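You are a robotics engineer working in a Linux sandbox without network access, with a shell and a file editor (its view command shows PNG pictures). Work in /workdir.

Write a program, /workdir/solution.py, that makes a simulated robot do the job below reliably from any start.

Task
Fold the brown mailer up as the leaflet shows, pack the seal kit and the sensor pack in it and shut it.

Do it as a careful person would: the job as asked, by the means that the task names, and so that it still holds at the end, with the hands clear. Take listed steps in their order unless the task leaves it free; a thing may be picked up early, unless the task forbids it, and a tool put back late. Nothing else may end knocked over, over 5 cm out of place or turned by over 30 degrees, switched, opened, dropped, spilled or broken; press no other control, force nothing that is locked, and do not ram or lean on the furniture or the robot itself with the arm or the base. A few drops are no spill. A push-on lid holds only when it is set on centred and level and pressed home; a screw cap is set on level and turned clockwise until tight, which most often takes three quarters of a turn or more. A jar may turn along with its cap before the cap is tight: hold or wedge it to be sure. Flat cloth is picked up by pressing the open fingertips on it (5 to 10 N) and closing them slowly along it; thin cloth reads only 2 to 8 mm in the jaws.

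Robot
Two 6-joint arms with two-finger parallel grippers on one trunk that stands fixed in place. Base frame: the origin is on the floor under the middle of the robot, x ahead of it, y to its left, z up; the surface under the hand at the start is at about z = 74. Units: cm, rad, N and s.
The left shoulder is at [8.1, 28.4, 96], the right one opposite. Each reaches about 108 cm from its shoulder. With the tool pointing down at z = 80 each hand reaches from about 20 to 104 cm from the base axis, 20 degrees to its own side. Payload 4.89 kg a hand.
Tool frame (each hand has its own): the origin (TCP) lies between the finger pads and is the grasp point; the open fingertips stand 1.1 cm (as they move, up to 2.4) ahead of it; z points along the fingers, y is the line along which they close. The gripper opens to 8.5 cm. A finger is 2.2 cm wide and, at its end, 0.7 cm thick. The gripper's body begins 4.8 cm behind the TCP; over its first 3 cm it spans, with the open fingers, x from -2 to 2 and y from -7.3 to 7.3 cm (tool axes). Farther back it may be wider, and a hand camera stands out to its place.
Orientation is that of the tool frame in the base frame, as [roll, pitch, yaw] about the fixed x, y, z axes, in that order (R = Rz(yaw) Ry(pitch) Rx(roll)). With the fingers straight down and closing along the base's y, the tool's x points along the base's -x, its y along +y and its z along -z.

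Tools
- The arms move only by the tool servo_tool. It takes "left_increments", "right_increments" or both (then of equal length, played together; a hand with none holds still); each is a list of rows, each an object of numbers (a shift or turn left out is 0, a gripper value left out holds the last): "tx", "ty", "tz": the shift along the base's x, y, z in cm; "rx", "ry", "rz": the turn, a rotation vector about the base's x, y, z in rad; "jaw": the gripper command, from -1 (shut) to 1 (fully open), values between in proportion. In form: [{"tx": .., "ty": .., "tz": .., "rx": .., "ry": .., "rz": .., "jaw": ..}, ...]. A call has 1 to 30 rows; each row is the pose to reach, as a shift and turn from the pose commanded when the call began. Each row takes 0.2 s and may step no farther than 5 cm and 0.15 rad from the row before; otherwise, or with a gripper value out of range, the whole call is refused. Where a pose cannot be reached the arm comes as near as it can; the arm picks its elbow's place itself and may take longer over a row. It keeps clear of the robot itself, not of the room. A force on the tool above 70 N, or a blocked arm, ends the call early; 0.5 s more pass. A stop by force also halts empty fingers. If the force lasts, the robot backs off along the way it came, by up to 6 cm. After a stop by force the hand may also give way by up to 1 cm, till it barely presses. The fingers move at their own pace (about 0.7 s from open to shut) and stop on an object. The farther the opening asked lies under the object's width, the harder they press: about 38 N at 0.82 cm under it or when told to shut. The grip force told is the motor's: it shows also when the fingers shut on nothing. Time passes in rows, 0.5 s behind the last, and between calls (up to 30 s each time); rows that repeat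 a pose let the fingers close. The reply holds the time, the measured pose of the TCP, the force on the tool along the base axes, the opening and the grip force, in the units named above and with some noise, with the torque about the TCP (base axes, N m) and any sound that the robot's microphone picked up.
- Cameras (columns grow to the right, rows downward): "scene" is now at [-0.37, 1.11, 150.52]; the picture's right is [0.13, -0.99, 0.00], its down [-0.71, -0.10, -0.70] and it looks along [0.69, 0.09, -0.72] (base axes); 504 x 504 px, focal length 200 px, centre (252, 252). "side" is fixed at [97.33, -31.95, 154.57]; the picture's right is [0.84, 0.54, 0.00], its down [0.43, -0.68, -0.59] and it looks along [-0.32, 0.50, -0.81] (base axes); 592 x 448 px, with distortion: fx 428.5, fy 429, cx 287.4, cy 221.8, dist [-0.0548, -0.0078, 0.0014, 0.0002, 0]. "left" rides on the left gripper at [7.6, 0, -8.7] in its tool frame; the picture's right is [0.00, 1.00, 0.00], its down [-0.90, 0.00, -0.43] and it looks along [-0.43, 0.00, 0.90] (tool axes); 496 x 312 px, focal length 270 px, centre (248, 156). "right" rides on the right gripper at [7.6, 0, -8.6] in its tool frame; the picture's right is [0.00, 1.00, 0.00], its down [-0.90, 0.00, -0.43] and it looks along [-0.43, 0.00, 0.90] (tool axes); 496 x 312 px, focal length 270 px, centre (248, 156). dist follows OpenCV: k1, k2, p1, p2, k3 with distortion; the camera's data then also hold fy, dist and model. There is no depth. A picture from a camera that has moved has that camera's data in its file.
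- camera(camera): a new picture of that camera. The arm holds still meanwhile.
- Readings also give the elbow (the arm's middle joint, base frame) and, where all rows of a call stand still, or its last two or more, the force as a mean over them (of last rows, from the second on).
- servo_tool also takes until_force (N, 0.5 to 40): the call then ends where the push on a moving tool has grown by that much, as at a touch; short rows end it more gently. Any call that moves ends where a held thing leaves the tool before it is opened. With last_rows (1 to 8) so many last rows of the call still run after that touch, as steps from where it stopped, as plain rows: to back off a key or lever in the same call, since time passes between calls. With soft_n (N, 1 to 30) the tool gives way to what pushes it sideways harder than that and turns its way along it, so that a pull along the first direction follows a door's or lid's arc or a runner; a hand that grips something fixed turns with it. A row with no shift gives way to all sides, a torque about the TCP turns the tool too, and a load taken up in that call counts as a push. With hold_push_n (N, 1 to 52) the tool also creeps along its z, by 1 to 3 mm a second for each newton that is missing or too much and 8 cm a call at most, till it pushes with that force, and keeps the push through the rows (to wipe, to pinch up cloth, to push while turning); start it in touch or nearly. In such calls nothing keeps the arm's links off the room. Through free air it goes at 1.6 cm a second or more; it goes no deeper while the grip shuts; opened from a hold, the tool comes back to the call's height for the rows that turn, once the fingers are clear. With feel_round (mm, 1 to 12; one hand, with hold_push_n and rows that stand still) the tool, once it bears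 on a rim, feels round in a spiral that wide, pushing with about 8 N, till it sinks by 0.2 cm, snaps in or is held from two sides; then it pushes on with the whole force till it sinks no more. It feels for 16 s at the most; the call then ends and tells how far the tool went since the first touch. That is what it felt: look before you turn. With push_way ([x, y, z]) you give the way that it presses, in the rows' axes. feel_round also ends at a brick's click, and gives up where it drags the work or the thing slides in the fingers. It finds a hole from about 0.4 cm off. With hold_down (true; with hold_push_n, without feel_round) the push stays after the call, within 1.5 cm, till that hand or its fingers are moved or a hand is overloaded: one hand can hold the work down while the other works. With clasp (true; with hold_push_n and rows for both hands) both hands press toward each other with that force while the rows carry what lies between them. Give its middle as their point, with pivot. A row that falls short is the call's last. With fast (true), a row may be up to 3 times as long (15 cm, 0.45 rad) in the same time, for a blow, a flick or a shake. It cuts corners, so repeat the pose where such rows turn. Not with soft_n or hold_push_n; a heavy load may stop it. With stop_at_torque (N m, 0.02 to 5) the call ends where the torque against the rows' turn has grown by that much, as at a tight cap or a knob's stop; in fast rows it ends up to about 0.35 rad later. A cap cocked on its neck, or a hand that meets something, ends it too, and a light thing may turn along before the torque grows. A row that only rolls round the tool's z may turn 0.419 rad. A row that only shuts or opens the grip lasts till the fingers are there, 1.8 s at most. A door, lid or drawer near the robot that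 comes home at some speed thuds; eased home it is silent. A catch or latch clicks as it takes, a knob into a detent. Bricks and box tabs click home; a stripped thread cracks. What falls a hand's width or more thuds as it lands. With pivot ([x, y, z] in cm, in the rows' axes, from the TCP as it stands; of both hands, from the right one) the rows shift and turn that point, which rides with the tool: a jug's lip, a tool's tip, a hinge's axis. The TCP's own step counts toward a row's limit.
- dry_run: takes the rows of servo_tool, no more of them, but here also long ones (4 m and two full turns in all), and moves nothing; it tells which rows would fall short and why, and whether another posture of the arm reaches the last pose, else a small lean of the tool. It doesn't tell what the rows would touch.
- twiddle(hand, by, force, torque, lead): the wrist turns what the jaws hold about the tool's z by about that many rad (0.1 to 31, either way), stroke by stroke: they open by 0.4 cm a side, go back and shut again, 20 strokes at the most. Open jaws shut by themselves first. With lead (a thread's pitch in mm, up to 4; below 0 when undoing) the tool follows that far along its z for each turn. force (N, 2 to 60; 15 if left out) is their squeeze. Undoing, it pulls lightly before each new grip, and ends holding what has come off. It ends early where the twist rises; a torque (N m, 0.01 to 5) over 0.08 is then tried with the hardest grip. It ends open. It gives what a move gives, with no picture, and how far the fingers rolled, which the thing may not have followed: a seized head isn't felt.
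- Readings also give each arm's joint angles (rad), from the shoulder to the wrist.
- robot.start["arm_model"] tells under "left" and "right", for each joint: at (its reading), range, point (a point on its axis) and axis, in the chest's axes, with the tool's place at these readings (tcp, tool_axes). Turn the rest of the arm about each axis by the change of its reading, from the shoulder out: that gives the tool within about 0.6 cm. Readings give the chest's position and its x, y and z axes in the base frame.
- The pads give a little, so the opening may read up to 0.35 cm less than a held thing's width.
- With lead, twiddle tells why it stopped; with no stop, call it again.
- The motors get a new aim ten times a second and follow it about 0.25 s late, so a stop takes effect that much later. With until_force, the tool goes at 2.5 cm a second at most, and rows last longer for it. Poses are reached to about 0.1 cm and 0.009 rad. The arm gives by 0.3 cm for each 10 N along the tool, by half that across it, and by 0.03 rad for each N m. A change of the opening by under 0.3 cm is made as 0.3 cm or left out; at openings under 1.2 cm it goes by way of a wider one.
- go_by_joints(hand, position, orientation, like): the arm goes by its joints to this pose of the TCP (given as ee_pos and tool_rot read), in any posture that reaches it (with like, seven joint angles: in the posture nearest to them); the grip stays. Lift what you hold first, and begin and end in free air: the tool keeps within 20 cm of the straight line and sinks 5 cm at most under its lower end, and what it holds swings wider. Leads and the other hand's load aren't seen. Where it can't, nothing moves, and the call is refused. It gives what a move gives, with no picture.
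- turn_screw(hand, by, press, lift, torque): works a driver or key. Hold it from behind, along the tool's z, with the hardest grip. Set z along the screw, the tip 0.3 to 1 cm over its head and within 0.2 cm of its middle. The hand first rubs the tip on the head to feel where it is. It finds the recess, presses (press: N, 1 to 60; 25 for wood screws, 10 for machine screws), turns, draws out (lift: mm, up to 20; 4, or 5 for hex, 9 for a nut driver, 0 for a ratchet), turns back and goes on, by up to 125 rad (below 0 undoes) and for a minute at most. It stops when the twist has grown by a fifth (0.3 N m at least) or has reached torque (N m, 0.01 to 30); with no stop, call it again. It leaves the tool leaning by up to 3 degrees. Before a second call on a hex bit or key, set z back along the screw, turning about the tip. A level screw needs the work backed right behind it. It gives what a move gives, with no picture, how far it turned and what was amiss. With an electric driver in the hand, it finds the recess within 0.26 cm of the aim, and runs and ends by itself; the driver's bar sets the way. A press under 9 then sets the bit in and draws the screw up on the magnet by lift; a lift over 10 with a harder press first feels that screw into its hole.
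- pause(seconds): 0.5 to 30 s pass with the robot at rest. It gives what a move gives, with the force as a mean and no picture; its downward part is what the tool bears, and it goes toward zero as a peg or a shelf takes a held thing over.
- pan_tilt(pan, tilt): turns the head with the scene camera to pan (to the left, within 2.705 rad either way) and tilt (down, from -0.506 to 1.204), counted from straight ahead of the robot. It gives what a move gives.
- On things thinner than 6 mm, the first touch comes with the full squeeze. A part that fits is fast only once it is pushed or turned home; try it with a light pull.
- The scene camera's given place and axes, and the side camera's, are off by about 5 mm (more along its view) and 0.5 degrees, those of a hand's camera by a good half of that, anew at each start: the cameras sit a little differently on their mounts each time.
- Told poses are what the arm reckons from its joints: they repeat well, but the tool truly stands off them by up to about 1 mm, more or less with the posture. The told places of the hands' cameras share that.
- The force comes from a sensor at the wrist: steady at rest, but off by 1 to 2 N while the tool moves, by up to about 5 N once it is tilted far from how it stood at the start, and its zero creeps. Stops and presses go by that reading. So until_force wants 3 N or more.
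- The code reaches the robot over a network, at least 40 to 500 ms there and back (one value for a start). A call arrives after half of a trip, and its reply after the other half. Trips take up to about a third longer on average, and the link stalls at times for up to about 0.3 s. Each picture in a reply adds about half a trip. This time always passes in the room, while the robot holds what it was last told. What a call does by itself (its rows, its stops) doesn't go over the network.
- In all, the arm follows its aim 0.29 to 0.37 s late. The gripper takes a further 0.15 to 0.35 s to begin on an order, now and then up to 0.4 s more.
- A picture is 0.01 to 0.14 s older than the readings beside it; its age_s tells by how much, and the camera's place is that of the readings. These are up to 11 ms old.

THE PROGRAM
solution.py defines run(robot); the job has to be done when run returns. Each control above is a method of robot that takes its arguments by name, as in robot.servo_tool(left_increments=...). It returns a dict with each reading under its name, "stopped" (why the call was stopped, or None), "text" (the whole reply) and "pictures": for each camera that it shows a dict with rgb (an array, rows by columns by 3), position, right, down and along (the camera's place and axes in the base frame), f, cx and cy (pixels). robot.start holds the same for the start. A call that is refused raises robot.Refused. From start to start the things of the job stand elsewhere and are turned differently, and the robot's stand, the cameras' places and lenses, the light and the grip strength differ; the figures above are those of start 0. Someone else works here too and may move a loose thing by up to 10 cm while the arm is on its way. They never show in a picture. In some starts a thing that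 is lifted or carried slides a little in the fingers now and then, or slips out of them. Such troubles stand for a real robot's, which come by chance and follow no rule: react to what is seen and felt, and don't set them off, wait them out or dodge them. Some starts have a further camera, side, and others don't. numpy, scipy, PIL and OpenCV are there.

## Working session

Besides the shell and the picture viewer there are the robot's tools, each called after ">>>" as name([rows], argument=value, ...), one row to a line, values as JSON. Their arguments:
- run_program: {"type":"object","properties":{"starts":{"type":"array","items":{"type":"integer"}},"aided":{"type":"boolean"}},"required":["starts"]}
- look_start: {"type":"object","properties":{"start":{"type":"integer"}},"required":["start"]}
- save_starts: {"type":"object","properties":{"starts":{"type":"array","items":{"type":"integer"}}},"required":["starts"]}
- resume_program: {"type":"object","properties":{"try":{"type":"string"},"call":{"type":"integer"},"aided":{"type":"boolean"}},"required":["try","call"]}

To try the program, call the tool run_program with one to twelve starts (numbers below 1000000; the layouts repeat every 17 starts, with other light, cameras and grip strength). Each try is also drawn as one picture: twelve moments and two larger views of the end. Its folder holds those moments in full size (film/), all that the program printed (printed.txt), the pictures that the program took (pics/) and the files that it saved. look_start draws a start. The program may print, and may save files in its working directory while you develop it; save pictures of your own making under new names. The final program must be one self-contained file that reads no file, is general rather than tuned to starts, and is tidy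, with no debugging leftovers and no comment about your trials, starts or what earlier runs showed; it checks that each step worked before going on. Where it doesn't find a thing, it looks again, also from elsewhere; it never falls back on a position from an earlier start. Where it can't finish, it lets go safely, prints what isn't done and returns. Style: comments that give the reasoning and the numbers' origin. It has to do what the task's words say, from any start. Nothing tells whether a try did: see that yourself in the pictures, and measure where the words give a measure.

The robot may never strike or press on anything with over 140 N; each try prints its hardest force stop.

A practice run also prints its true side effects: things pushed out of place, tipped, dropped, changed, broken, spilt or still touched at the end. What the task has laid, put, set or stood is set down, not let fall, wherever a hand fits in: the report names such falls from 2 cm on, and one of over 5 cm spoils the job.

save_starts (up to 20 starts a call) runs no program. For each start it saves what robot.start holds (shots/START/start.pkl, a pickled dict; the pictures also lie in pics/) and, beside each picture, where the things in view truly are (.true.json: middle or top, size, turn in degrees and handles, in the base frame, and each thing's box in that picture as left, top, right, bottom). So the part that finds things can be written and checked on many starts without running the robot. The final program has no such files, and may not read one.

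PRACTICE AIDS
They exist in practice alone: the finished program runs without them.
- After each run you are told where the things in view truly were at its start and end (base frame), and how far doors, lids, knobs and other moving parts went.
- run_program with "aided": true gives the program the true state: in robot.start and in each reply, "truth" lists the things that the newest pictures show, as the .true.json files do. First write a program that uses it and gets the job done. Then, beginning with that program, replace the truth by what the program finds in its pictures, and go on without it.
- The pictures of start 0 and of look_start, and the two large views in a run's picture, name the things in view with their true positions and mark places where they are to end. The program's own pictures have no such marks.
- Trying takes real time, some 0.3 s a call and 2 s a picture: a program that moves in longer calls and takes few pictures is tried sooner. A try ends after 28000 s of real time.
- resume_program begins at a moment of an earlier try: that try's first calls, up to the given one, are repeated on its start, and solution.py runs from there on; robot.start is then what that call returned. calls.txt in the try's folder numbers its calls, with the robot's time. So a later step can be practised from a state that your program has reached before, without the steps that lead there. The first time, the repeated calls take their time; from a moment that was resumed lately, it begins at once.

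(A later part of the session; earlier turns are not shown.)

```bash
cd /workdir && cat src/e_fold.py
```

```text
class Folder:
    def __init__(self, arms, eyes):
        self.arms, self.eyes = arms, eyes

    def slide(self, hand, box, goal, at):
        """Drags the mailer to `goal` under two fingertips that press on it about the point `at`."""
        arms = self.arms
        turn = float(np.clip(1.3 * wrap(goal.yaw - box.yaw), -170, 170))
        # Spend the wrist's range evenly on both sides of its middle.
        R = box.R.T @ tool(-heading(-turn / 2))
        arms.travel(hand, box.pose(at + 1.5 * Z, R, 8.3))
        arms.press(hand, 10, keep=False)
        p0, R0, gap = arms.aim[hand]
        shift = goal.world(at) - box.world(at)
        # Two fingertips cannot twist the card on the spot: its friction on the top acts at twice
        # their radius. While it slides, that friction hardly resists a slow turn, so it is
        # turned while it goes round small circles.
        radius, loops = 2.5, int(np.ceil(abs(turn) / 22)) if abs(turn) > 1 else 0
        path = [(p0 + shift, R0, gap)]
        for f in np.arange(1, 12 * loops + 1) / max(12 * loops, 1):
            path.append((p0 + shift + radius * (heading(360 * loops * f) - X), rot(Z, turn * f) @ R0, gap))
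        arms.move(hand, *path, step=1.5, hold_push_n=10, push_way=[0, 0, -1])
        LOG("dragged", hand, goal)
        arms.release(hand)

    def hold(self, hand, box, p, R, gap, force=40):
        """Pins the card down at p."""
        low = abs(R[2, 0]) * PAD_HALF + abs(R[2, 1]) * (gap / 2 + PAD_THICK)
        self.arms.travel(hand, box.pose(p + (low + 1.2) * Z, R, gap))
        self.arms.press(hand, force)

    def get_under(self, hand, box, edge, out, length, gap, push):
        """Gets both fingertips under the free edge of a flat panel."""
        arms = self.arms
        along = np.cross(Z, out)
        span = gap + 2 * PAD_THICK
        first, second = (-PAD_HALF, -span / 2), (-PAD_HALF, span / 2)
        lift = 1.0
        roll = np.degrees(np.arcsin((lift - 0.2) / span))
        skew = np.degrees(np.arctan(0.35 / span))

        def pose(at, ahead, z, lean, yaw, roll):
            R = rot(Z, yaw) @ rot(along, lean) @ rot(out, roll) @ tool(out)
            return box.pose(edge - at[1] * along - ahead * out + z * Z, R, gap, at)

        def ahead(at):
            return float((edge - box.local(arms.tip(hand, at))) @ out)

        inward = box.R @ -out
        arms.travel(hand, pose(first, -0.8, 0.6, 0, skew, 0))
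        arms.touch(hand, -1.2 * Z)
        z = box.local(arms.tip(hand, first))[2]
        LOG("table", hand, box, first)
        arms.move(hand, *[pose(first, -0.6, z, 0, skew, 0)] * 3)
        free, a = arms.force(hand), 0.0
        for _ in range(8):
            arms.move(hand, *[pose(first, a, z, 0, skew, 0)] * 4, step=0.15)
            missing = push - (free - arms.force(hand)) @ inward
            LOG(f"push {a:.2f} {missing:.1f}", hand, box, first)
            if missing < 1.5:
                break
            a += min(missing / 25, 0.2)
        arms.move(hand, pose(first, a + 0.1, z + lift, 0, skew, roll), step=0.12, turn=0.04)
        LOG("lift", hand, box, first)
        a += 0.1
        arms.move(hand, pose(first, a, z + lift, 0, 0, roll), pose(second, a, z + 0.1, 0, -skew, roll), turn=0.03)
        LOG("second", hand, box, second)
        low = lambda lean: z + 0.15 + 2 * PAD_HALF * np.sin(np.radians(lean))
        arms.move(hand, pose(second, a + 0.3, low(15), 15, -skew, roll / 2), pose(second, a + 0.7, low(30), 30, -skew / 2, 0),
                  pose(second, a + 1.1, low(42), 42, 0, 0), turn=0.06)
        LOG("ramp", hand, box, second)

    def raise_front(self, box):
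        arms, hand = self.arms, "right"
        self.hold("left", box, vec(0, 1.0, CARD), tool(Y, Y, 30), 6.0)
        LOG("hold", "left", box)
        self.get_under(hand, box, vec(0, -HALF_Y - WALL, 0), -Y, WALL, 4.3, 10)
        arc = lambda deg: self.on_arc(box, vec(0, -HALF_Y, CARD / 2), -Y, deg, 4.4, np.interp(deg, [50, 140], [42, 25]), 4.3)
        arms.move(hand, *[arc(d) for d in range(25, 131, 7)], step=0.6)
        LOG("130", hand, box)
        for d in (137, 143, 149):
            arms.move(hand, arc(d), step=0.2)
            LOG(d, hand, box)
        arms.wait(20)
        arms.move(hand, *[arc(d) for d in range(140, 59, -10)], step=0.8)
        LOG("back", hand, box)
        arms.release("left")

    @staticmethod
    def on_arc(box, hinge, out, deg, radius, lean, gap):
        """The fingers' leading corner on the outer face of a panel that stands at `deg`."""
        a = np.radians(deg)
        up, normal = np.cos(a) * out + np.sin(a) * Z, np.sin(a) * out - np.cos(a) * Z
        return box.pose(hinge + radius * up + CARD / 2 * normal, tool(out, out, lean), gap, (-PAD_HALF, 0))

    def raise_back(self, box):
        arms, hand = self.arms, "left"
        self.hold("right", box, vec(-14.9, -1.0, CARD), tool(-X, -X, 35), 5.0, 40)
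        LOG("hold", "right", box)
        reach = WALL + LID + FLAP
        self.get_under(hand, box, vec(0, HALF_Y + reach, 0), Y, reach, 4.3, 6)

        def arc(deg, radius):
            return self.on_arc(box, vec(0, HALF_Y, CARD / 2), Y, deg, radius, np.interp(deg, [60, 130], [47, 15]), 4.3)
        arms.move(hand, *[arc(d, reach - 1.8) for d in range(10, 126, 5)], step=1.8)
        LOG("125", hand, box)
        arms.wait(5)
        arms.move(hand, *[arc(d, reach - 1.8) for d in range(115, 39, -5)], step=2.0)
        LOG("off", hand, box)
        arms.move(hand, arc(25, 12), arc(38, 4.6), step=1.5)
        LOG("in", hand, box)
        for lo, hi in ((45, 85), (90, 130)):
            arms.move(hand, *[arc(d, 4.3) for d in np.arange(lo, hi + 1, 5)], step=1.0)
            LOG(hi, hand, box)
        for d in (137, 143, 149):
            arms.move(hand, arc(d, 4.3), step=0.2)
            LOG(d, hand, box)
        arms.wait(20)
        arms.move(hand, *[arc(d, 4.3) for d in range(140, 74, -10)], step=0.8)
        arms.move(hand, arms.shifted(hand, box.R @ (8 * Y)))
        LOG("back", hand, box)
        arms.release("right")

    @staticmethod
    def front_grip(box, hand, gap, back=0.0):
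        """The pose in which a hand holds the front wall beside its notch, leaning to its own side."""
        out = SIDES[hand] * X
        R = tool(out, out, 28)
        return box.pose(3.0 * out + vec(0, -HALF_Y, 2.9) - back * R[:, 2], R, gap)

    def take_front(self, hand, box):
        arms = self.arms
        arms.travel(hand, self.front_grip(box, hand, 3.0, 6.0), HIGH)
        arms.move(hand, self.front_grip(box, hand, 3.0), step=1.0)
        arms.move(hand, *[self.front_grip(box, hand, 0.0)] * 6)
        LOG(f"took {arms.gap(hand):.2f}", hand, box)

    def leave_front(self, hand, box):
        arms = self.arms
        arms.stay(hand, 5, gap=3.0)
        arms.move(hand, self.front_grip(box, hand, 3.0, 7.0), step=1.5)

    def hold_inside(self, hand, box):
        out = SIDES[hand] * X
        R = tool(out, out, 21)
        p, R, gap = box.pose(3.0 * out + vec(0, -1.0, 1.7), R)
        self.arms.travel(hand, (p - 7 * R[:, 2] - box.R @ (0.2 * Y), R, gap), TABLE + 12)
        self.arms.move(hand, (p, R, gap), step=1.0)
        self.arms.press(hand, 35)
        LOG("inside", hand, box)

    def leave_inside(self, hand, box):
        p, R, gap = self.arms.aim[hand]
        self.arms.move(hand, (p - 8 * R[:, 2] - box.R @ (0.3 * Y), R, gap), step=1.0)
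        self.arms.settle(hand)

    def carry(self, hand, box, goal):
        """Slides the box, held by its front wall, to `goal`."""
        turn = wrap(goal.yaw - box.yaw)
        steps = np.linspace(0, 1, int(abs(turn) // 6) + 2)
        frames = [Frame(*(box.origin + f * (goal.origin - box.origin))[:2], box.yaw + f * turn) for f in steps]
        poses = [self.front_grip(frame, hand, 0.0) for frame in frames]
        self.arms.move(hand, *[(p + 0.2 * Z, R, gap) for p, R, gap in poses], poses[-1], step=1.5)

    @staticmethod
    def ear_pose(box, s, e, deg, off=0.0):
        """The shut fingers against the outer face of an ear (side s; e = -1 front, 1 back) at `deg`."""
        a = np.radians(deg)
        along, normal = np.cos(a) * s * X - np.sin(a) * e * Y, np.sin(a) * s * X + np.cos(a) * e * Y
        lean = np.interp(deg, [60, 100, 150], [55 if e > 0 else 25, 20, 12])
        R = rot(Z, s * e * np.interp(deg, [90, 150], [0, 20])) @ tool(-Y, s * X, lean)
        if e > 0:
            R = rot(X, np.interp(deg, [30, 80, 150], [0, 14, 18])) @ R
        tip = vec(s * EAR_X, e * HALF_Y, 2.4) + 3.15 * along
        return box.pose(tip + (bulk(R, -normal, 2.7) + CARD / 2 + off) * normal, R)

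    def fold_ear(self, hand, box, e):
        arms, s = self.arms, SIDES[hand]
        p, R, gap = self.ear_pose(box, s, e, -15, 0.6)
        arms.travel(hand, (p - 6 * R[:, 2], R, gap), TABLE + 12)
        arms.move(hand, (p, R, gap), step=1.5)
        for lo, hi in ((-10, 60), (70, 130), (135, 160)):
            arms.move(hand, *[self.ear_pose(box, s, e, d) for d in np.linspace(lo, hi, 8)], step=0.8)
            LOG(f"ear {hi}", hand, box)
        arms.wait(15)
        arms.move(hand, *[self.ear_pose(box, s, e, d, 0.3) for d in range(145, 64, -10)], step=0.8)
        p, R, gap = arms.aim[hand]
        arms.move(hand, (p + box.R @ vec(s * 4, -e * 0.5, 5), R, gap), step=1.5)
        LOG("ear off", hand, box)

    def square_up(self, hand, box):
        """Bending the ears has opened the front and back walls a little: sets them upright again."""
        arms, out = self.arms, SIDES[hand] * X
        R = tool(-Y, out, 25)
        arms.travel(hand, box.pose(6 * out + vec(0, -HALF_Y - 3.0, 4.4), R), TABLE + 12)
        arms.move(hand, box.pose(6 * out + vec(0, -HALF_Y - 1.3 + 0.15, 4.4), R), step=0.4)
        arms.wait(3)
        LOG("front in", hand, box)
        arms.move(hand, box.pose(6 * out + vec(0, -HALF_Y - 3.0, 4.4), R), step=0.6)
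        R = tool(-Y, out, 60)
        arms.travel(hand, box.pose(16 * out + vec(0, HALF_Y + 5.0, 11.5), R), TABLE + 13)
        arms.move(hand, box.pose(9.5 * out + vec(0, HALF_Y + 5.0, 11.5), R), step=1.5)
        arms.move(hand, box.pose(9.5 * out + vec(0, HALF_Y + 1.3 - 1.0, 11.5), R), step=0.6)
        arms.wait(3)
        LOG("back in", hand, box)
        arms.move(hand, box.pose(9.5 * out + vec(0, HALF_Y + 3.5, 11.5), R), step=0.6)
        arms.move(hand, box.pose(17 * out + vec(0, HALF_Y + 3.5, 11.5), R), step=1.5)
        LOG("square", hand, box)

    def raise_side(self, hand, box):
        arms, out = self.arms, SIDES[hand] * X
        reach = OUTER + RIM + INNER
        self.get_under(hand, box, (HALF_X + reach + 0.3) * out, out, reach, 4.3, 5)
        arc = lambda deg: self.on_arc(box, HALF_X * out + CARD / 2 * Z, out, deg, reach - 1.8, 42, 4.3)
        for lo, hi in ((14, 50), (55, 80), (85, 100)):
            arms.move(hand, *[arc(d) for d in np.arange(lo, hi + 1, 5)], step=0.8)
            LOG(f"side {hi}", hand, box)
        arms.wait(5)
        arms.move(hand, *[arc(d) for d in range(90, 34, -8)], step=1.2)
        arms.move(hand, arms.shifted(hand, box.R @ (4 * out)))
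        LOG("side off", hand, box)

    def roll_side(self, hand, box):
        arms, s = self.arms, SIDES[hand]

        def pose(x, z, gap, lean):
            """The inner finger's inner face at x, its tip at height z."""
            R = tool(-Y, s * X, lean)
            return box.pose(vec(s * x, -0.5, z), R, gap, (0, -np.sign(R[0, 1]) * s * gap / 2))
        arms.travel(hand, pose(20, 6.5, 5.5, 20), TABLE + 16)
        arms.move(hand, pose(16, 7.0, 5.5, 20), pose(10.5, 8.2, 5.5, 15), step=0.8)
        LOG("upright", hand, box)
        arms.move(hand, *[pose(8.9 + 3.2 * np.cos(a), 5.7 + 3.0 * np.sin(a), 5.5, 10) for a in np.radians(range(90, 181, 15))], step=0.6)
        LOG("level", hand, box)
        arms.move(hand, pose(5.6, 4.9, 5.0, 8), step=0.3)
        arms.wait(8)
        LOG("creased", hand, box)
        arms.move(hand, pose(5.2, 3.2, 4.0, 0), step=0.3)
        LOG("down", hand, box)
        for g, z in ((3.3, 2.5), (2.7, 2.2), (2.1, 2.2), (1.7, 2.3), (1.3, 2.3)):
            arms.move(hand, *[pose(9.1 - g, z, g, 0)] * 2, step=0.2)
            LOG(f"close {arms.gap(hand):.2f} {arms.reply[hand + '_gripper_force']}", hand, box)
        arms.move(hand, *[box.pose(vec(s * 8.44, -0.5, 2.2), tool(-Y), 0.0)] * 6)
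        LOG(f"shut {arms.gap(hand):.2f} {arms.reply[hand + '_gripper_force']}", hand, box)
        arms.stay(hand, 5, gap=3.0)
        LOG("open", hand, box)
        arms.move(hand, arms.shifted(hand, 6 * Z), step=1.0)
        LOG("up", hand, box)
        arms.move(hand, *[box.pose(vec(s * 8.44, -0.5, 7.0), tool(-Y))] * 4)
        arms.press(hand, 15, keep=False)
        LOG("rim", hand, box)
        arms.move(hand, arms.shifted(hand, 3 * Z), step=1.0)
        LOG("up", hand, box)

    @staticmethod
    def rim_pose(box, hand, up=0.0):
        out = SIDES[hand] * X
        return box.pose((HALF_X + CARD / 2) * out + vec(0, -0.8, TOP + up), tool(out, out, 27), 4.0, (-0.45, 0))

    def hold_rim(self, hand, box):
        self.arms.travel(hand, self.rim_pose(box, hand, 1.0), TABLE + 14)
        self.arms.press(hand, 30)
        LOG("rim", hand, box, (-0.45, 0))

    @staticmethod
    def wing_pose(box, s, deg, off=0.0):
        a = np.radians(deg)
        along, normal = np.cos(a) * s * X - np.sin(a) * Y, np.sin(a) * s * X + np.cos(a) * Y
        R = tool(-Y, s * X, np.interp(deg, [45, 90, 155], [55, 42, 18]))
        R = rot(X, np.interp(deg, [60, 155], [0, 26])) @ rot(Z, s * np.interp(deg, [90, 155], [0, 10])) @ R
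        tip = vec(s * WING_X, HALF_Y, 9.2) + 3.2 * along
        return box.pose(tip + (bulk(R, -normal, 2.7) + CARD / 2 + off) * normal, R)

    def fold_wing(self, hand, box):
        arms, s = self.arms, SIDES[hand]
        p, R, gap = self.wing_pose(box, s, -10, 0.6)
        arms.travel(hand, (p - 6 * R[:, 2], R, gap), TABLE + 16)
        arms.move(hand, (p, R, gap), step=1.5)
        for lo, hi in ((-5, 60), (70, 130), (135, 165)):
            arms.move(hand, *[self.wing_pose(box, s, d) for d in np.linspace(lo, hi, 8)], step=0.8)
            LOG(f"wing {hi}", hand, box)
        arms.wait(15)
        arms.move(hand, *[self.wing_pose(box, s, d, 0.3) for d in range(150, 69, -10)], step=0.8)
        arms.move(hand, arms.shifted(hand, box.R @ vec(s * 4, 0, 2)), step=1.5)
        LOG("wing off", hand, box)

    @staticmethod
    def lid_line(lid, flap):
        """The flap's crease, and the ways along the lid and along the flap, at these angles."""
        up, on = rot(X, lid) @ Z, rot(X, lid + flap) @ Z
        return vec(0, HALF_Y, WALL + CARD / 2) + LID * up, up, on

    def flap_grip(self, box, hand, lid, flap, gap, back=0.0):
        crease, _, on = self.lid_line(lid, flap)
        out = SIDES[hand] * X
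        return box.pose(crease + 1.0 * out + (1.6 + back) * on, rot(X, lid + flap) @ tool(out), gap)

    def crease_flap(self, hand, box):
        arms = self.arms
        arms.travel(hand, self.flap_grip(box, hand, 0, 0, 7.0, 5.0), HIGH)
        arms.move(hand, self.flap_grip(box, hand, 0, 0, 7.0), step=1.0)
        arms.stay(hand, 6, gap=0.0)
        LOG(f"flap held {arms.gap(hand):.2f}", hand, box)
        for lo, hi in ((0, 50), (55, 100)):
            arms.move(hand, *[self.flap_grip(box, hand, -0.18 * d, d, 0.0) for d in range(lo, hi + 1, 5)])
            LOG(f"flap {hi}", hand, box)
        arms.wait(2)
        arms.move(hand, *[self.flap_grip(box, hand, -0.18 * d, d, 0.0) for d in range(95, 49, -5)])
        arms.stay(hand, 5, gap=4.0)
        arms.move(hand, self.flap_grip(box, hand, -9, 50, 4.0, 6.0), step=1.5)
        LOG("flap off", hand, box)

    def tuck_pose(self, box, hand, lid, flap, off=0.0):
        """One fingertip on the flap's outer face and, once it is bent enough, the other on the lid."""
        crease, up, on = self.lid_line(lid, flap)
        gap, out = 4.0, SIDES[hand] * X
        tip = crease + 3.2 * on + (CARD / 2 + off) * np.cross(on, X)
        depth = CARD / 2 - (tip - crease) @ np.cross(up, X)
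        lean = max(lid - np.degrees(np.arccos(min(depth / gap, 1.0))), -5.0)
        R = rot(X, lean) @ tool(out)
        return box.pose(tip, R, gap, (0, -np.sign(R[1, 1]) * gap / 2))

    def shut_lid(self, hand, box):
        arms = self.arms
        arms.travel(hand, self.tuck_pose(box, hand, -8, 42, 1.5), HIGH)
        path = [(-8, 45), (8, 70), (22, 95), (34, 111), (50, 113), (60, 113), (67, 111)]
        for (l0, f0), (l1, f1) in zip(path, path[1:]):
            arms.move(hand, *[self.tuck_pose(box, hand, l0 + k * (l1 - l0), f0 + k * (f1 - f0)) for k in np.linspace(0, 1, 6)], step=0.6)
            LOG(f"tuck {l1} {f1}", hand, box)
        # The flap's end is now behind the front wall. The wrist straightens, which lifts the finger
        # off the flap, while the other finger goes on closing the lid.
        p, R, gap = arms.aim[hand]
        upright = tool(SIDES[hand] * X)
        at = 0, np.sign(upright[1, 1]) * gap / 2
        behind = np.linalg.norm(box.local(p + R @ vec(*at, tip_ahead(gap))) - self.lid_line(67, 0)[0])
        lean = np.degrees(np.arccos(-R[2, 2]))
        for lid, share in ((69, 0.9), (72, 0.7), (75, 0.45), (79, 0.2), (83, 0.0), (86, 0.0)):
            crease, up, _ = self.lid_line(lid, 0)
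            arms.move(hand, box.pose(crease - behind * up + CARD / 2 * np.cross(up, X), rot(X, share * lean) @ upright, gap, at), step=0.3)
            LOG(f"lid {lid} {behind:.1f} {lean:.0f}", hand, box)
        arms.touch(hand, -1.1 * Z, 12)
        LOG("home", hand, box)
        arms.wait(20)
        LOG("held", hand, box)
        arms.move(hand, arms.shifted(hand, 5 * Z), step=0.5)
        LOG("lid off", hand, box)
```

```bash
cd /workdir && cat src/f_pack.py src/g_job.py src/dev.py t.py t_full.py build.py
```

```text
class Packer:
    """Moves the two items: first out of the folding's way, later into the tray."""

    TIP_LIFT = 0.35     # the fingertips stay this far over an item's underside, clear of flat card
    SQUEEZE = 0.5       # cm under an item's width: a firm grip, well short of the hardest

    def __init__(self, arms, eyes):
        self.arms, self.eyes = arms, eyes

    def grip(self, name, middle, yaw, floor, slack=-SQUEEZE):
        """The pose with the fingers across an item that lies at height `floor`, camera toward the robot."""
        width, way = ITEMS[name]["size"][1], heading(yaw)
        way *= -1 if way[0] > 0 else 1
        R = tool(way, way, 8)       # the lean keeps the gripper's body off the upright lid
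        place = vec(*middle[:2], TABLE + floor + self.TIP_LIFT + 0.1) - tip_ahead(width) * R[:, 2]
        return place, R, min(width + slack, 8.5)

    def holds(self, hand, name):
        width = ITEMS[name]["size"][1]
        return abs(self.arms.gap(hand) - width) < 0.45 and self.arms.reply[hand + "_gripper_force"] > 4

    def pick(self, hand, name, middle, yaw):
        """Grips an item on the top. It is looked at last from right above, for it may have been moved."""
        arms, eyes = self.arms, self.eyes
        for _ in range(7):
            arms.travel(hand, self.grip(name, middle, yaw, 9.0, 9.0))
            sight = find_item(eyes.picture(hand), name, TABLE + ITEM_HEIGHT)
            ITEM(name, sight)
            if not sight:
                middle, yaw = eyes.survey([name])[name]
                continue
            below = sight[2] and np.linalg.norm((sight[0] - middle)[:2]) < 4.0
            middle, yaw = sight[:2]
            if not below:
                continue
            arms.move(hand, *arms.route(hand, self.grip(name, middle, yaw, 2.0, 2.6), TABLE + 7), step=2.5)
            if not arms.move(hand, self.grip(name, middle, yaw, 0.0, 2.6), step=0.5, until_force=8):
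                arms.move(hand, *[self.grip(name, middle, yaw, 0.0)] * 5)
                LOG(f"gripped {arms.gap(hand):.2f} {arms.reply[hand + '_gripper_force']}")
                if self.holds(hand, name):
                    return middle, yaw
            self.let_go(hand, name, 2.6, 9.0)
        raise Trouble(f"the {name} could not be gripped")

    def let_go(self, hand, name, slack, rise):
        self.arms.stay(hand, 5, gap=ITEMS[name]["size"][1] + slack)
        self.arms.move(hand, self.arms.shifted(hand, rise * Z), step=1.5)

    def set_down(self, hand, name, middle, yaw, floor):
        """Lowers the held item till it bears; tells whether that was on `floor`."""
        goal = self.grip(name, middle, yaw, floor - 0.2)
        self.arms.move(hand, goal, step=0.4, until_force=5)
        LOG(f"set down {self.arms.measured(hand)[0][2] - goal[0][2] - 0.2:.2f}")
        return self.arms.measured(hand)[0][2] - goal[0][2] < 1.6

    def clear_top(self):
        """Moves any item that lies where the blank or the hands will pass to a far corner."""
        eyes = self.eyes
        for _ in range(6):
            places = eyes.survey(ITEMS)
            amiss = [name for name, (middle, _) in places.items() if middle[0] < eyes.edge + 25 or abs(middle[1]) < 30]
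            if not amiss:
                return
            for name in amiss:
                middle, yaw = places[name]
                hand = "left" if middle[1] > 0 else "right"
                # The leaning hands pass within 22 cm of the edge, and the blank within 26 cm of y = 0.
                spots = [vec(min(eyes.edge + 28, 92), np.sign(middle[1]) * y, 0) for y in (41, 32.5, 49)]
                spot = next(s for s in spots if all(np.linalg.norm((s - p)[:2]) > 7.5 for n, (p, _) in places.items() if n != name))
                middle, yaw = self.pick(hand, name, middle, yaw)
                # Carried just over the top, it comes to no harm if it slips.
                self.arms.move(hand, self.grip(name, middle, yaw, 1.0), self.grip(name, spot, 0, 1.0), step=2.5)
                LOG(f"carried {self.holds(hand, name)}")
                if self.holds(hand, name):
                    self.set_down(hand, name, spot, 0, 0.0)
                self.let_go(hand, name, 2.6, 6.0)
                places[name] = spot, 0
                eyes.withdraw(hand)
        raise Trouble("the items do not stay out of the way")

    def offset(self, hand, name):
        """How far the held item's middle lies from the fingers along its length, or None if it is lost."""
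        tip, way = self.arms.tip(hand), np.cross(self.arms.measured(hand)[1][:, 1], Z)
        sight = find_item(self.eyes.picture(hand), name, tip[2] + ITEM_HEIGHT - self.TIP_LIFT - 0.1)
        LOG(f"in hand {sight and (sight[0] - tip).round(2)} {sight and sight[2]} {self.holds(hand, name)}")
        ITEM(name, sight)
        return (sight[0] - tip) @ way * way if sight and sight[2] and self.holds(hand, name) else None

    def put_in(self, hand, name, place, x):
        """Lays an item across the tray at its x; tells whether it got there."""
        arms, box = self.arms, self.eyes.box
        middle, yaw = self.pick(hand, name, *place)
        beside, inside, along = box.world(vec(SIDES[hand] * 20, 0.4, 0)), box.world(vec(x, 0.4, 0)), box.yaw + 90
        arms.move(hand, self.grip(name, middle, yaw, 1.0), self.grip(name, beside, along, 1.0), step=2.5)
        if self.holds(hand, name):
            arms.move(hand, self.grip(name, beside, along, TOP + 1.5), self.grip(name, inside, along, TOP + 1.5), step=2.5)
            offset = self.offset(hand, name)
            if offset is not None:
                arms.move(hand, self.grip(name, inside - offset, along, TOP + 1.5))
                self.set_down(hand, name, inside - offset, along, CARD)
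                self.let_go(hand, name, 0.5, 2.2)
                return True
        return False

    def push_aside(self, hand, name, x0, x1):
        """The knuckles keep an item from being laid near a wall, so it is pushed there afterwards."""
        arms, box, s = self.arms, self.eyes.box, np.sign(x1)
        half = ITEMS[name]["size"][1] / 2

        def pose(x, z):
            return box.pose(vec(x - s * (half + 1.25), 0.4, z), tool(-Y, -Y, 8))
        arms.move(hand, arms.shifted(hand, Z))
        arms.stay(hand, 5, gap=0.0)
        arms.move(hand, pose(x0 - 0.8 * s, 3.0), pose(x0 - 0.8 * s, 0.7), pose(x1, 0.7), pose(x1 - s, 0.8), step=0.5)

    def pack(self):
        eyes = self.eyes
        side = None
        for name in ITEMS:
            place = eyes.survey([name])[name]
            hand = "left" if place[0][1] > 0 else "right"
            x = 1.8 * SIDES[hand] if side is None else -2.35 * side
            if not self.put_in(hand, name, place, x):
                raise Trouble("slip")
            if side is None:
                side = SIDES[hand]
                self.push_aside(hand, name, x, 4.1 * side)
            self.arms.move(hand, self.arms.shifted(hand, 9 * Z), step=2.0)
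            self.arms.travel_both({hand: eyes.outlook(hand, 150, 0, 33)}, HIGH)
            view = eyes.picture(hand)
            for n in ITEMS:
                ITEM(n, find_item(view, n, TABLE + CARD + ITEM_HEIGHT), eyes.box)


class Job:
    def __init__(self, robot):
        self.arms = Arms(robot)
        self.eyes = Eyes(self.arms)
        self.folder = Folder(self.arms, self.eyes)
        self.packer = Packer(self.arms, self.eyes)

    def get_ready(self):
        eyes = self.eyes
        eyes.find_mailer()
        self.packer.clear_top()
        rough = eyes.box.origin[0]
        eyes.look()
        eyes.edge += float(np.clip(eyes.box.origin[0] - rough, -2.5, 2.5))
        goal = Frame(eyes.edge + 17.5, -4, 0)
        for _ in range(8):
            box = eyes.box
            if abs(wrap(box.yaw)) < 5 and np.linalg.norm(box.origin - goal.origin) < 1.0:
                return eyes.calibrate()
            at = vec(0, 3.5, CARD)
            hand = "left" if box.world(at)[1] > 0 else "right"
            self.folder.slide(hand, box, goal, at)
            eyes.find_mailer()
            eyes.look()
        raise Trouble("the blank could not be brought to its working place")

    def raise_walls(self):
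        eyes, folder = self.eyes, self.folder
        folder.raise_front(eyes.box)
        eyes.folds["front"] = 89
        eyes.look()
        NEED(F=75)
        folder.raise_back(eyes.box)
        eyes.folds["back"] = 89
        eyes.look()
        NEED(B=75)

    def turn_box(self):
        eyes, folder = self.eyes, self.folder
        goal = Frame(np.clip(68, eyes.edge + 8.5, eyes.edge + 11), -3, -90)
        eyes.withdraw("right")
        folder.take_front("left", eyes.box)
        folder.carry("left", eyes.box, goal)
        folder.leave_front("left", goal)
        eyes.box = goal
        eyes.look()

    def fold_ears(self, hand):
        eyes, folder = self.eyes, self.folder
        for e, name in ((-1, "front"), (1, "back")):
            folder.fold_ear(hand, eyes.box, e)
            eyes.folds[f"{hand} {name} ear"] = 90

    def fold_side(self, hand):
        eyes, folder = self.eyes, self.folder
        folder.raise_side(hand, eyes.box)
        NEED(**{hand[0] + "O": 30})
        eyes.folds[f"{hand} outer"] = 50
        eyes.look(hand)
        folder.roll_side(hand, eyes.box)
        eyes.folds.update({f"{hand} {name}": 90 for name in ("outer", "rim", "inner")})

    def fold_tray(self):
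        eyes, folder = self.eyes, self.folder
        folder.hold_inside("left", eyes.box)
        self.fold_ears("right")
        eyes.look("right")
        folder.leave_inside("left", eyes.box)
        eyes.look()
        folder.hold_inside("right", eyes.box)
        self.fold_ears("left")
        folder.square_up("left", eyes.box)
        eyes.look("left")
        self.fold_side("left")
        eyes.look("left")
        folder.leave_inside("right", eyes.box)
        eyes.look()
        NEED(lO=80, lI=80)
        folder.hold_inside("left", eyes.box)
        self.fold_side("right")
        eyes.look("right")
        folder.leave_inside("left", eyes.box)
        eyes.look()
        NEED(rO=80, rI=80)

    def shut(self):
        arms, eyes, folder = self.arms, self.eyes, self.folder
        eyes.look()
        folder.hold_rim("right", eyes.box)
        folder.fold_wing("left", eyes.box)
        eyes.folds["left wing"] = 94
        arms.release("right")
        eyes.look()
        folder.hold_rim("left", eyes.box)
        folder.fold_wing("right", eyes.box)
        eyes.folds["right wing"] = 94
        eyes.look("right")
        folder.crease_flap("right", eyes.box)
        eyes.folds["flap"] = 44
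        eyes.look("right")
        folder.shut_lid("right", eyes.box)
        eyes.folds.update(lid=89, flap=90)
        arms.release("left")
        eyes.look()
        eyes.withdraw(*HANDS)

    def steps(self):
        return self.get_ready, self.raise_walls, self.turn_box, self.fold_tray, self.packer.pack, self.shut

import pickle,builtins
LOGF=[]
say=builtins.print
def print(*a,end='\n'): LOGF.append(' '.join(map(str,a))+end)
np.set_printoptions(suppress=True,linewidth=200)
SHORT={'front wall':'F','back wall':'B','lid':'Lid','tuck flap':'T'}
for a_,b_ in (('left','l'),('right','r')):
    SHORT.update({a_+' front ear':b_+'fe',a_+' back ear':b_+'be',a_+' outer wall':b_+'O',a_+' wall top':b_+'W',a_+' inner wall':b_+'I',a_+' lid wing':b_+'G'})
ORDER=['F','B','Lid','T','lG','rG','lfe','lbe','lO','lW','lI','rfe','rbe','rO','rW','rI']
class Spy:
    def __init__(s,robot): s.r=robot; s.start=robot.start; s.Refused=robot.Refused; s.n=0; s.last=robot.start; s.truth={}; s.fresh=set(); s.note(robot.start); s.joints=[]
    def note(s,r):
        if 'truth' in r:
            s.fresh=set()
            for t in r['truth']:
                k=SHORT.get(t['name'][13:],t['name'])
                if k in s.truth and k not in ORDER and 'centre' in t and np.linalg.norm(np.array(t['centre'])-s.truth[k]['centre'])>1.5: print(s.n,'JUMP',k,s.truth[k]['centre'],s.truth[k]['yaw'],'->',t['centre'],t['yaw'],[np.round(r.get(h+'_ee_pos',0),0) for h in HANDS])
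                s.truth[k]=t; s.fresh.add(k)
    def __getattr__(s,name):
        def f(**kw):
            r=getattr(s.r,name)(**kw)
            if name=='dry_run': return r
            s.n+=1; s.note(r)
            if 'left_ee_pos' in r:
                s.last=r; s.joints.append((s.n,r['left_joint angles'],r['right_joint angles'],r['left_finger_gap'],r['right_finger_gap']))
            if r.get('stopped') and 'as much as' not in r['stopped'] and 'held thing' not in r['stopped']: print(s.n,'STOP',r['stopped'][:130])
            if r.get('stopped') and 'held thing' in r['stopped']: print(s.n,'ht',end='; ')
            for k,v in r.items():
                if 'out of reach' in k: print(s.n,'SHORT',k[:5],v[:110])
                if 'sound' in k or 'heard' in k or 'micro' in k: print(s.n,k,v)
            return r
        return f
SPY=None; JOB=None
def true_box():
    t=SPY.truth['brown mailer']; m=Frame(t['centre'][0],t['centre'][1],t['yaw'])
    # the told yaw is whole degrees: refine it from the hinges' places
    loc={'lO':(-8.8,0),'rO':(8.8,0),'F':(0,-5.25),'B':(0,5.25)}
    num=den=0
    for k,p in loc.items():
        if k in SPY.fresh:
            q=m.local(SPY.truth[k]['pivot'])[:2]; num+=p[0]*q[1]-p[1]*q[0]; den+=p[0]**2+p[1]**2
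    if den: m=Frame(*m.origin[:2],m.yaw+np.clip(np.degrees(num/den),-.5,.5))
    return m
def LOG(tag,hand=None,box=None,at=(0,0)):
    s=f'{SPY.n} {tag}'
    if hand:
        a=JOB.arms; s+=f" {hand[0]}{box.local(a.tip(hand,at)).round(2)} F{(np.array(a.reply[hand+'_contact_force'])@box.R).round(1)}"
    T=SPY.truth
    if 'brown mailer' in T:
        t=T['brown mailer']
        s+=f" M{box.local(t['centre'])[:2].round(1)} {wrap(t['yaw']-box.yaw):.0f}" if box else f" M{t['centre']} {t['yaw']}"
        if t['tilt']: s+=f" tilt{t['tilt']}"
        s+=' '+' '.join(f"{k}{T[k]['now']:.0f}"+('' if k in SPY.fresh else '?') for k in ORDER if k in T and abs(T[k]['now'])>=1.5)
    print(s)
def run(robot):
    global SPY,JOB
    SPY=Spy(robot); JOB=Job(SPY)
    try: trial(JOB)
    except Trouble as e: print('TROUBLE',e); say('TROUBLE',e)
    except Exception:
        import traceback; print(traceback.format_exc()); say(traceback.format_exc()[-400:])
    finally: say(''.join(LOGF[-1:])[:200]); open('log.txt','w').write(''.join(LOGF)); pickle.dump(SPY.joints,open('joints.pkl','wb')); pickle.dump(KEPT,open('kept.pkl','wb'))
def ANG(k): return SPY.truth[k]['now']
LONG={v:k.replace(' wall top',' rim').replace(' wall','').replace('lid wing','wing').replace('tuck ','') for k,v in SHORT.items()}
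BRIEF={v:k for k,v in LONG.items()}
KEPT=[]
def KEEP(camera,picture,view):
    a=JOB.arms; e=JOB.eyes
    KEPT.append(dict(n=SPY.n,camera=camera,picture=picture,hands={h:(*a.measured(h),a.gap(h)) for h in HANDS},cast=view.cast,mount=view.mount.copy(),folds=dict(e.folds),
        box=e.box and (*e.box.origin[:2],e.box.yaw),truth={k:{f:t.get(f) for f in ('centre','yaw','now','pivot','tilt')} for k,t in SPY.truth.items()},fresh=set(SPY.fresh)))
def SEEN(box,angles,share,eyes):
    if 'brown mailer' not in SPY.truth: return print(SPY.n,'SEEN',box.origin[:2].round(1),round(box.yaw,1),f'q{share:.2f}',' '.join(f"{BRIEF[k]}{v:.0f}" for k,v in angles.items()))
    t=true_box()
    print(SPY.n,f"SEEN t{SPY.last['clock']:.0f}",box.origin[:2].round(1),round(box.yaw,1),'err',t.local(box.origin)[:2].round(2),round(wrap(box.yaw-t.yaw),1),f'q{share:.2f}',' '.join(f"{BRIEF[k]}{v:.0f}/{SPY.truth[BRIEF[k]]['now']:.0f}" for k,v in angles.items() if BRIEF[k] in SPY.truth and abs(v-SPY.truth[BRIEF[k]]['now'])>3))
def ITEM(name,sight,box=None):
    t=SPY.truth.get(name)
    if not sight: return print(SPY.n,name,'not seen')
    print(SPY.n,name,(box.local(sight[0]) if box else sight[0])[:2].round(1),round(sight[1]),sight[2],t and f"err {(sight[0][:2]-t['centre'][:2]).round(2)} {wrap(2*(sight[1]-t['yaw']))/2:.0f} z{t['centre'][2]}")
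def NEED(**k):
    for n,v in k.items():
        if n in SPY.truth and ANG(n)<v: raise Trouble(f'dev: {n} is {ANG(n)}')
def DIMS(*a): pass
def RESTORE(job,run,call,edge):
    """state of the eyes as it was at the last picture up to that call"""
    K=[k for k in pickle.load(open(f'/workdir/runs/{run}/kept.pkl','rb')) if k['n']<=call]; e=job.eyes
    for k in K: e.casts[k['camera']]=k['cast']; e.mounts[k['camera']][:]=k['mount']
    return e.casts,{c:m.round(3).tolist() for c,m in e.mounts.items()},K[-1]['folds'],K[-1]['box'],edge
def SET(job,casts,mounts,folds,box,edge):
    e=job.eyes; e.casts=casts; e.folds=folds; e.box=Frame(*box); e.edge=edge
    for c,m in mounts.items(): e.mounts[c][:]=m
    for h in HANDS: job.arms.aim[h]=(*job.arms.measured(h),8.5 if job.arms.gap(h)>8.3 else job.arms.gap(h))
def close_side(arms,hand,box):
    s=SIDES[hand]
    def pose(x, z, gap, lean):
        R = tool(-Y, s * X, lean)
        return box.pose(vec(s * x, -0.5, z), R, gap, (0, -np.sign(R[0, 1]) * s * gap / 2))
    arms.move(hand, pose(5.2, 3.2, 4.0, 0), step=0.3)
    LOG("down", hand, box)
    for g, z, lean in ((3.4, 2.2, 0), (2.9, 1.75, 0), (2.5, 1.6, 0), (2.1, 1.75, 2), (1.7, 1.9, 4), (1.3, 2.05, 4)):
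        arms.move(hand, *[pose(9.1 - g, z, g, lean)] * 3, step=0.2)
        LOG(f"close {g} {arms.gap(hand):.2f} {arms.reply[hand + '_gripper_force']}", hand, box)
    for lean, z in ((0, 2.0), (6, 2.2), (0, 2.0)) + ((6, 2.2), (0, 2.0)) * 3:
        arms.move(hand, *[box.pose(vec(s * 8.48, -0.5, z), tool(-Y, s * X, lean), 0.0)] * 5)
        LOG(f"shut {lean} {arms.gap(hand):.2f} {arms.reply[hand + '_gripper_force']}", hand, box)
        if lean == 0 and arms.gap(hand) < 1.1: break
    arms.stay(hand, 5, gap=3.0)
    LOG("open", hand, box)
    arms.move(hand, arms.shifted(hand, 6 * Z), step=1.0)
    LOG("up", hand, box)
    arms.move(hand, *[box.pose(vec(s * 8.44, -0.5, 7.0), tool(-Y))] * 4)
    arms.press(hand, 15, keep=False)
    LOG("rim", hand, box)
    arms.move(hand, arms.shifted(hand, 3 * Z), step=1.0)
    LOG("up", hand, box)
def trial(job):
    arms=job.arms
    if arms.measured('left')[0][1]>arms.measured('right')[0][1] and arms.gap('right')>2: hand,box='right',Frame(69.1,-2.7,-89.6)
    else: hand,box='left',Frame(66.5,-2.8,-89.1)
    arms.aim[hand]=(*arms.measured(hand),5.0)
    close_side(arms,hand,box)
def trial(job):
    for step in job.steps(): step(); LOG('== '+step.__name__)
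import sys,glob
parts=sorted(glob.glob('/workdir/src/[a-z]_*.py'))
s=''.join(open(p).read() for p in parts)
if len(sys.argv)>1: s+=open('/workdir/src/dev.py').read()+open(sys.argv[1]).read()
open('/workdir/solution.py','w').write(s)
compile(s,'solution.py','exec')
```

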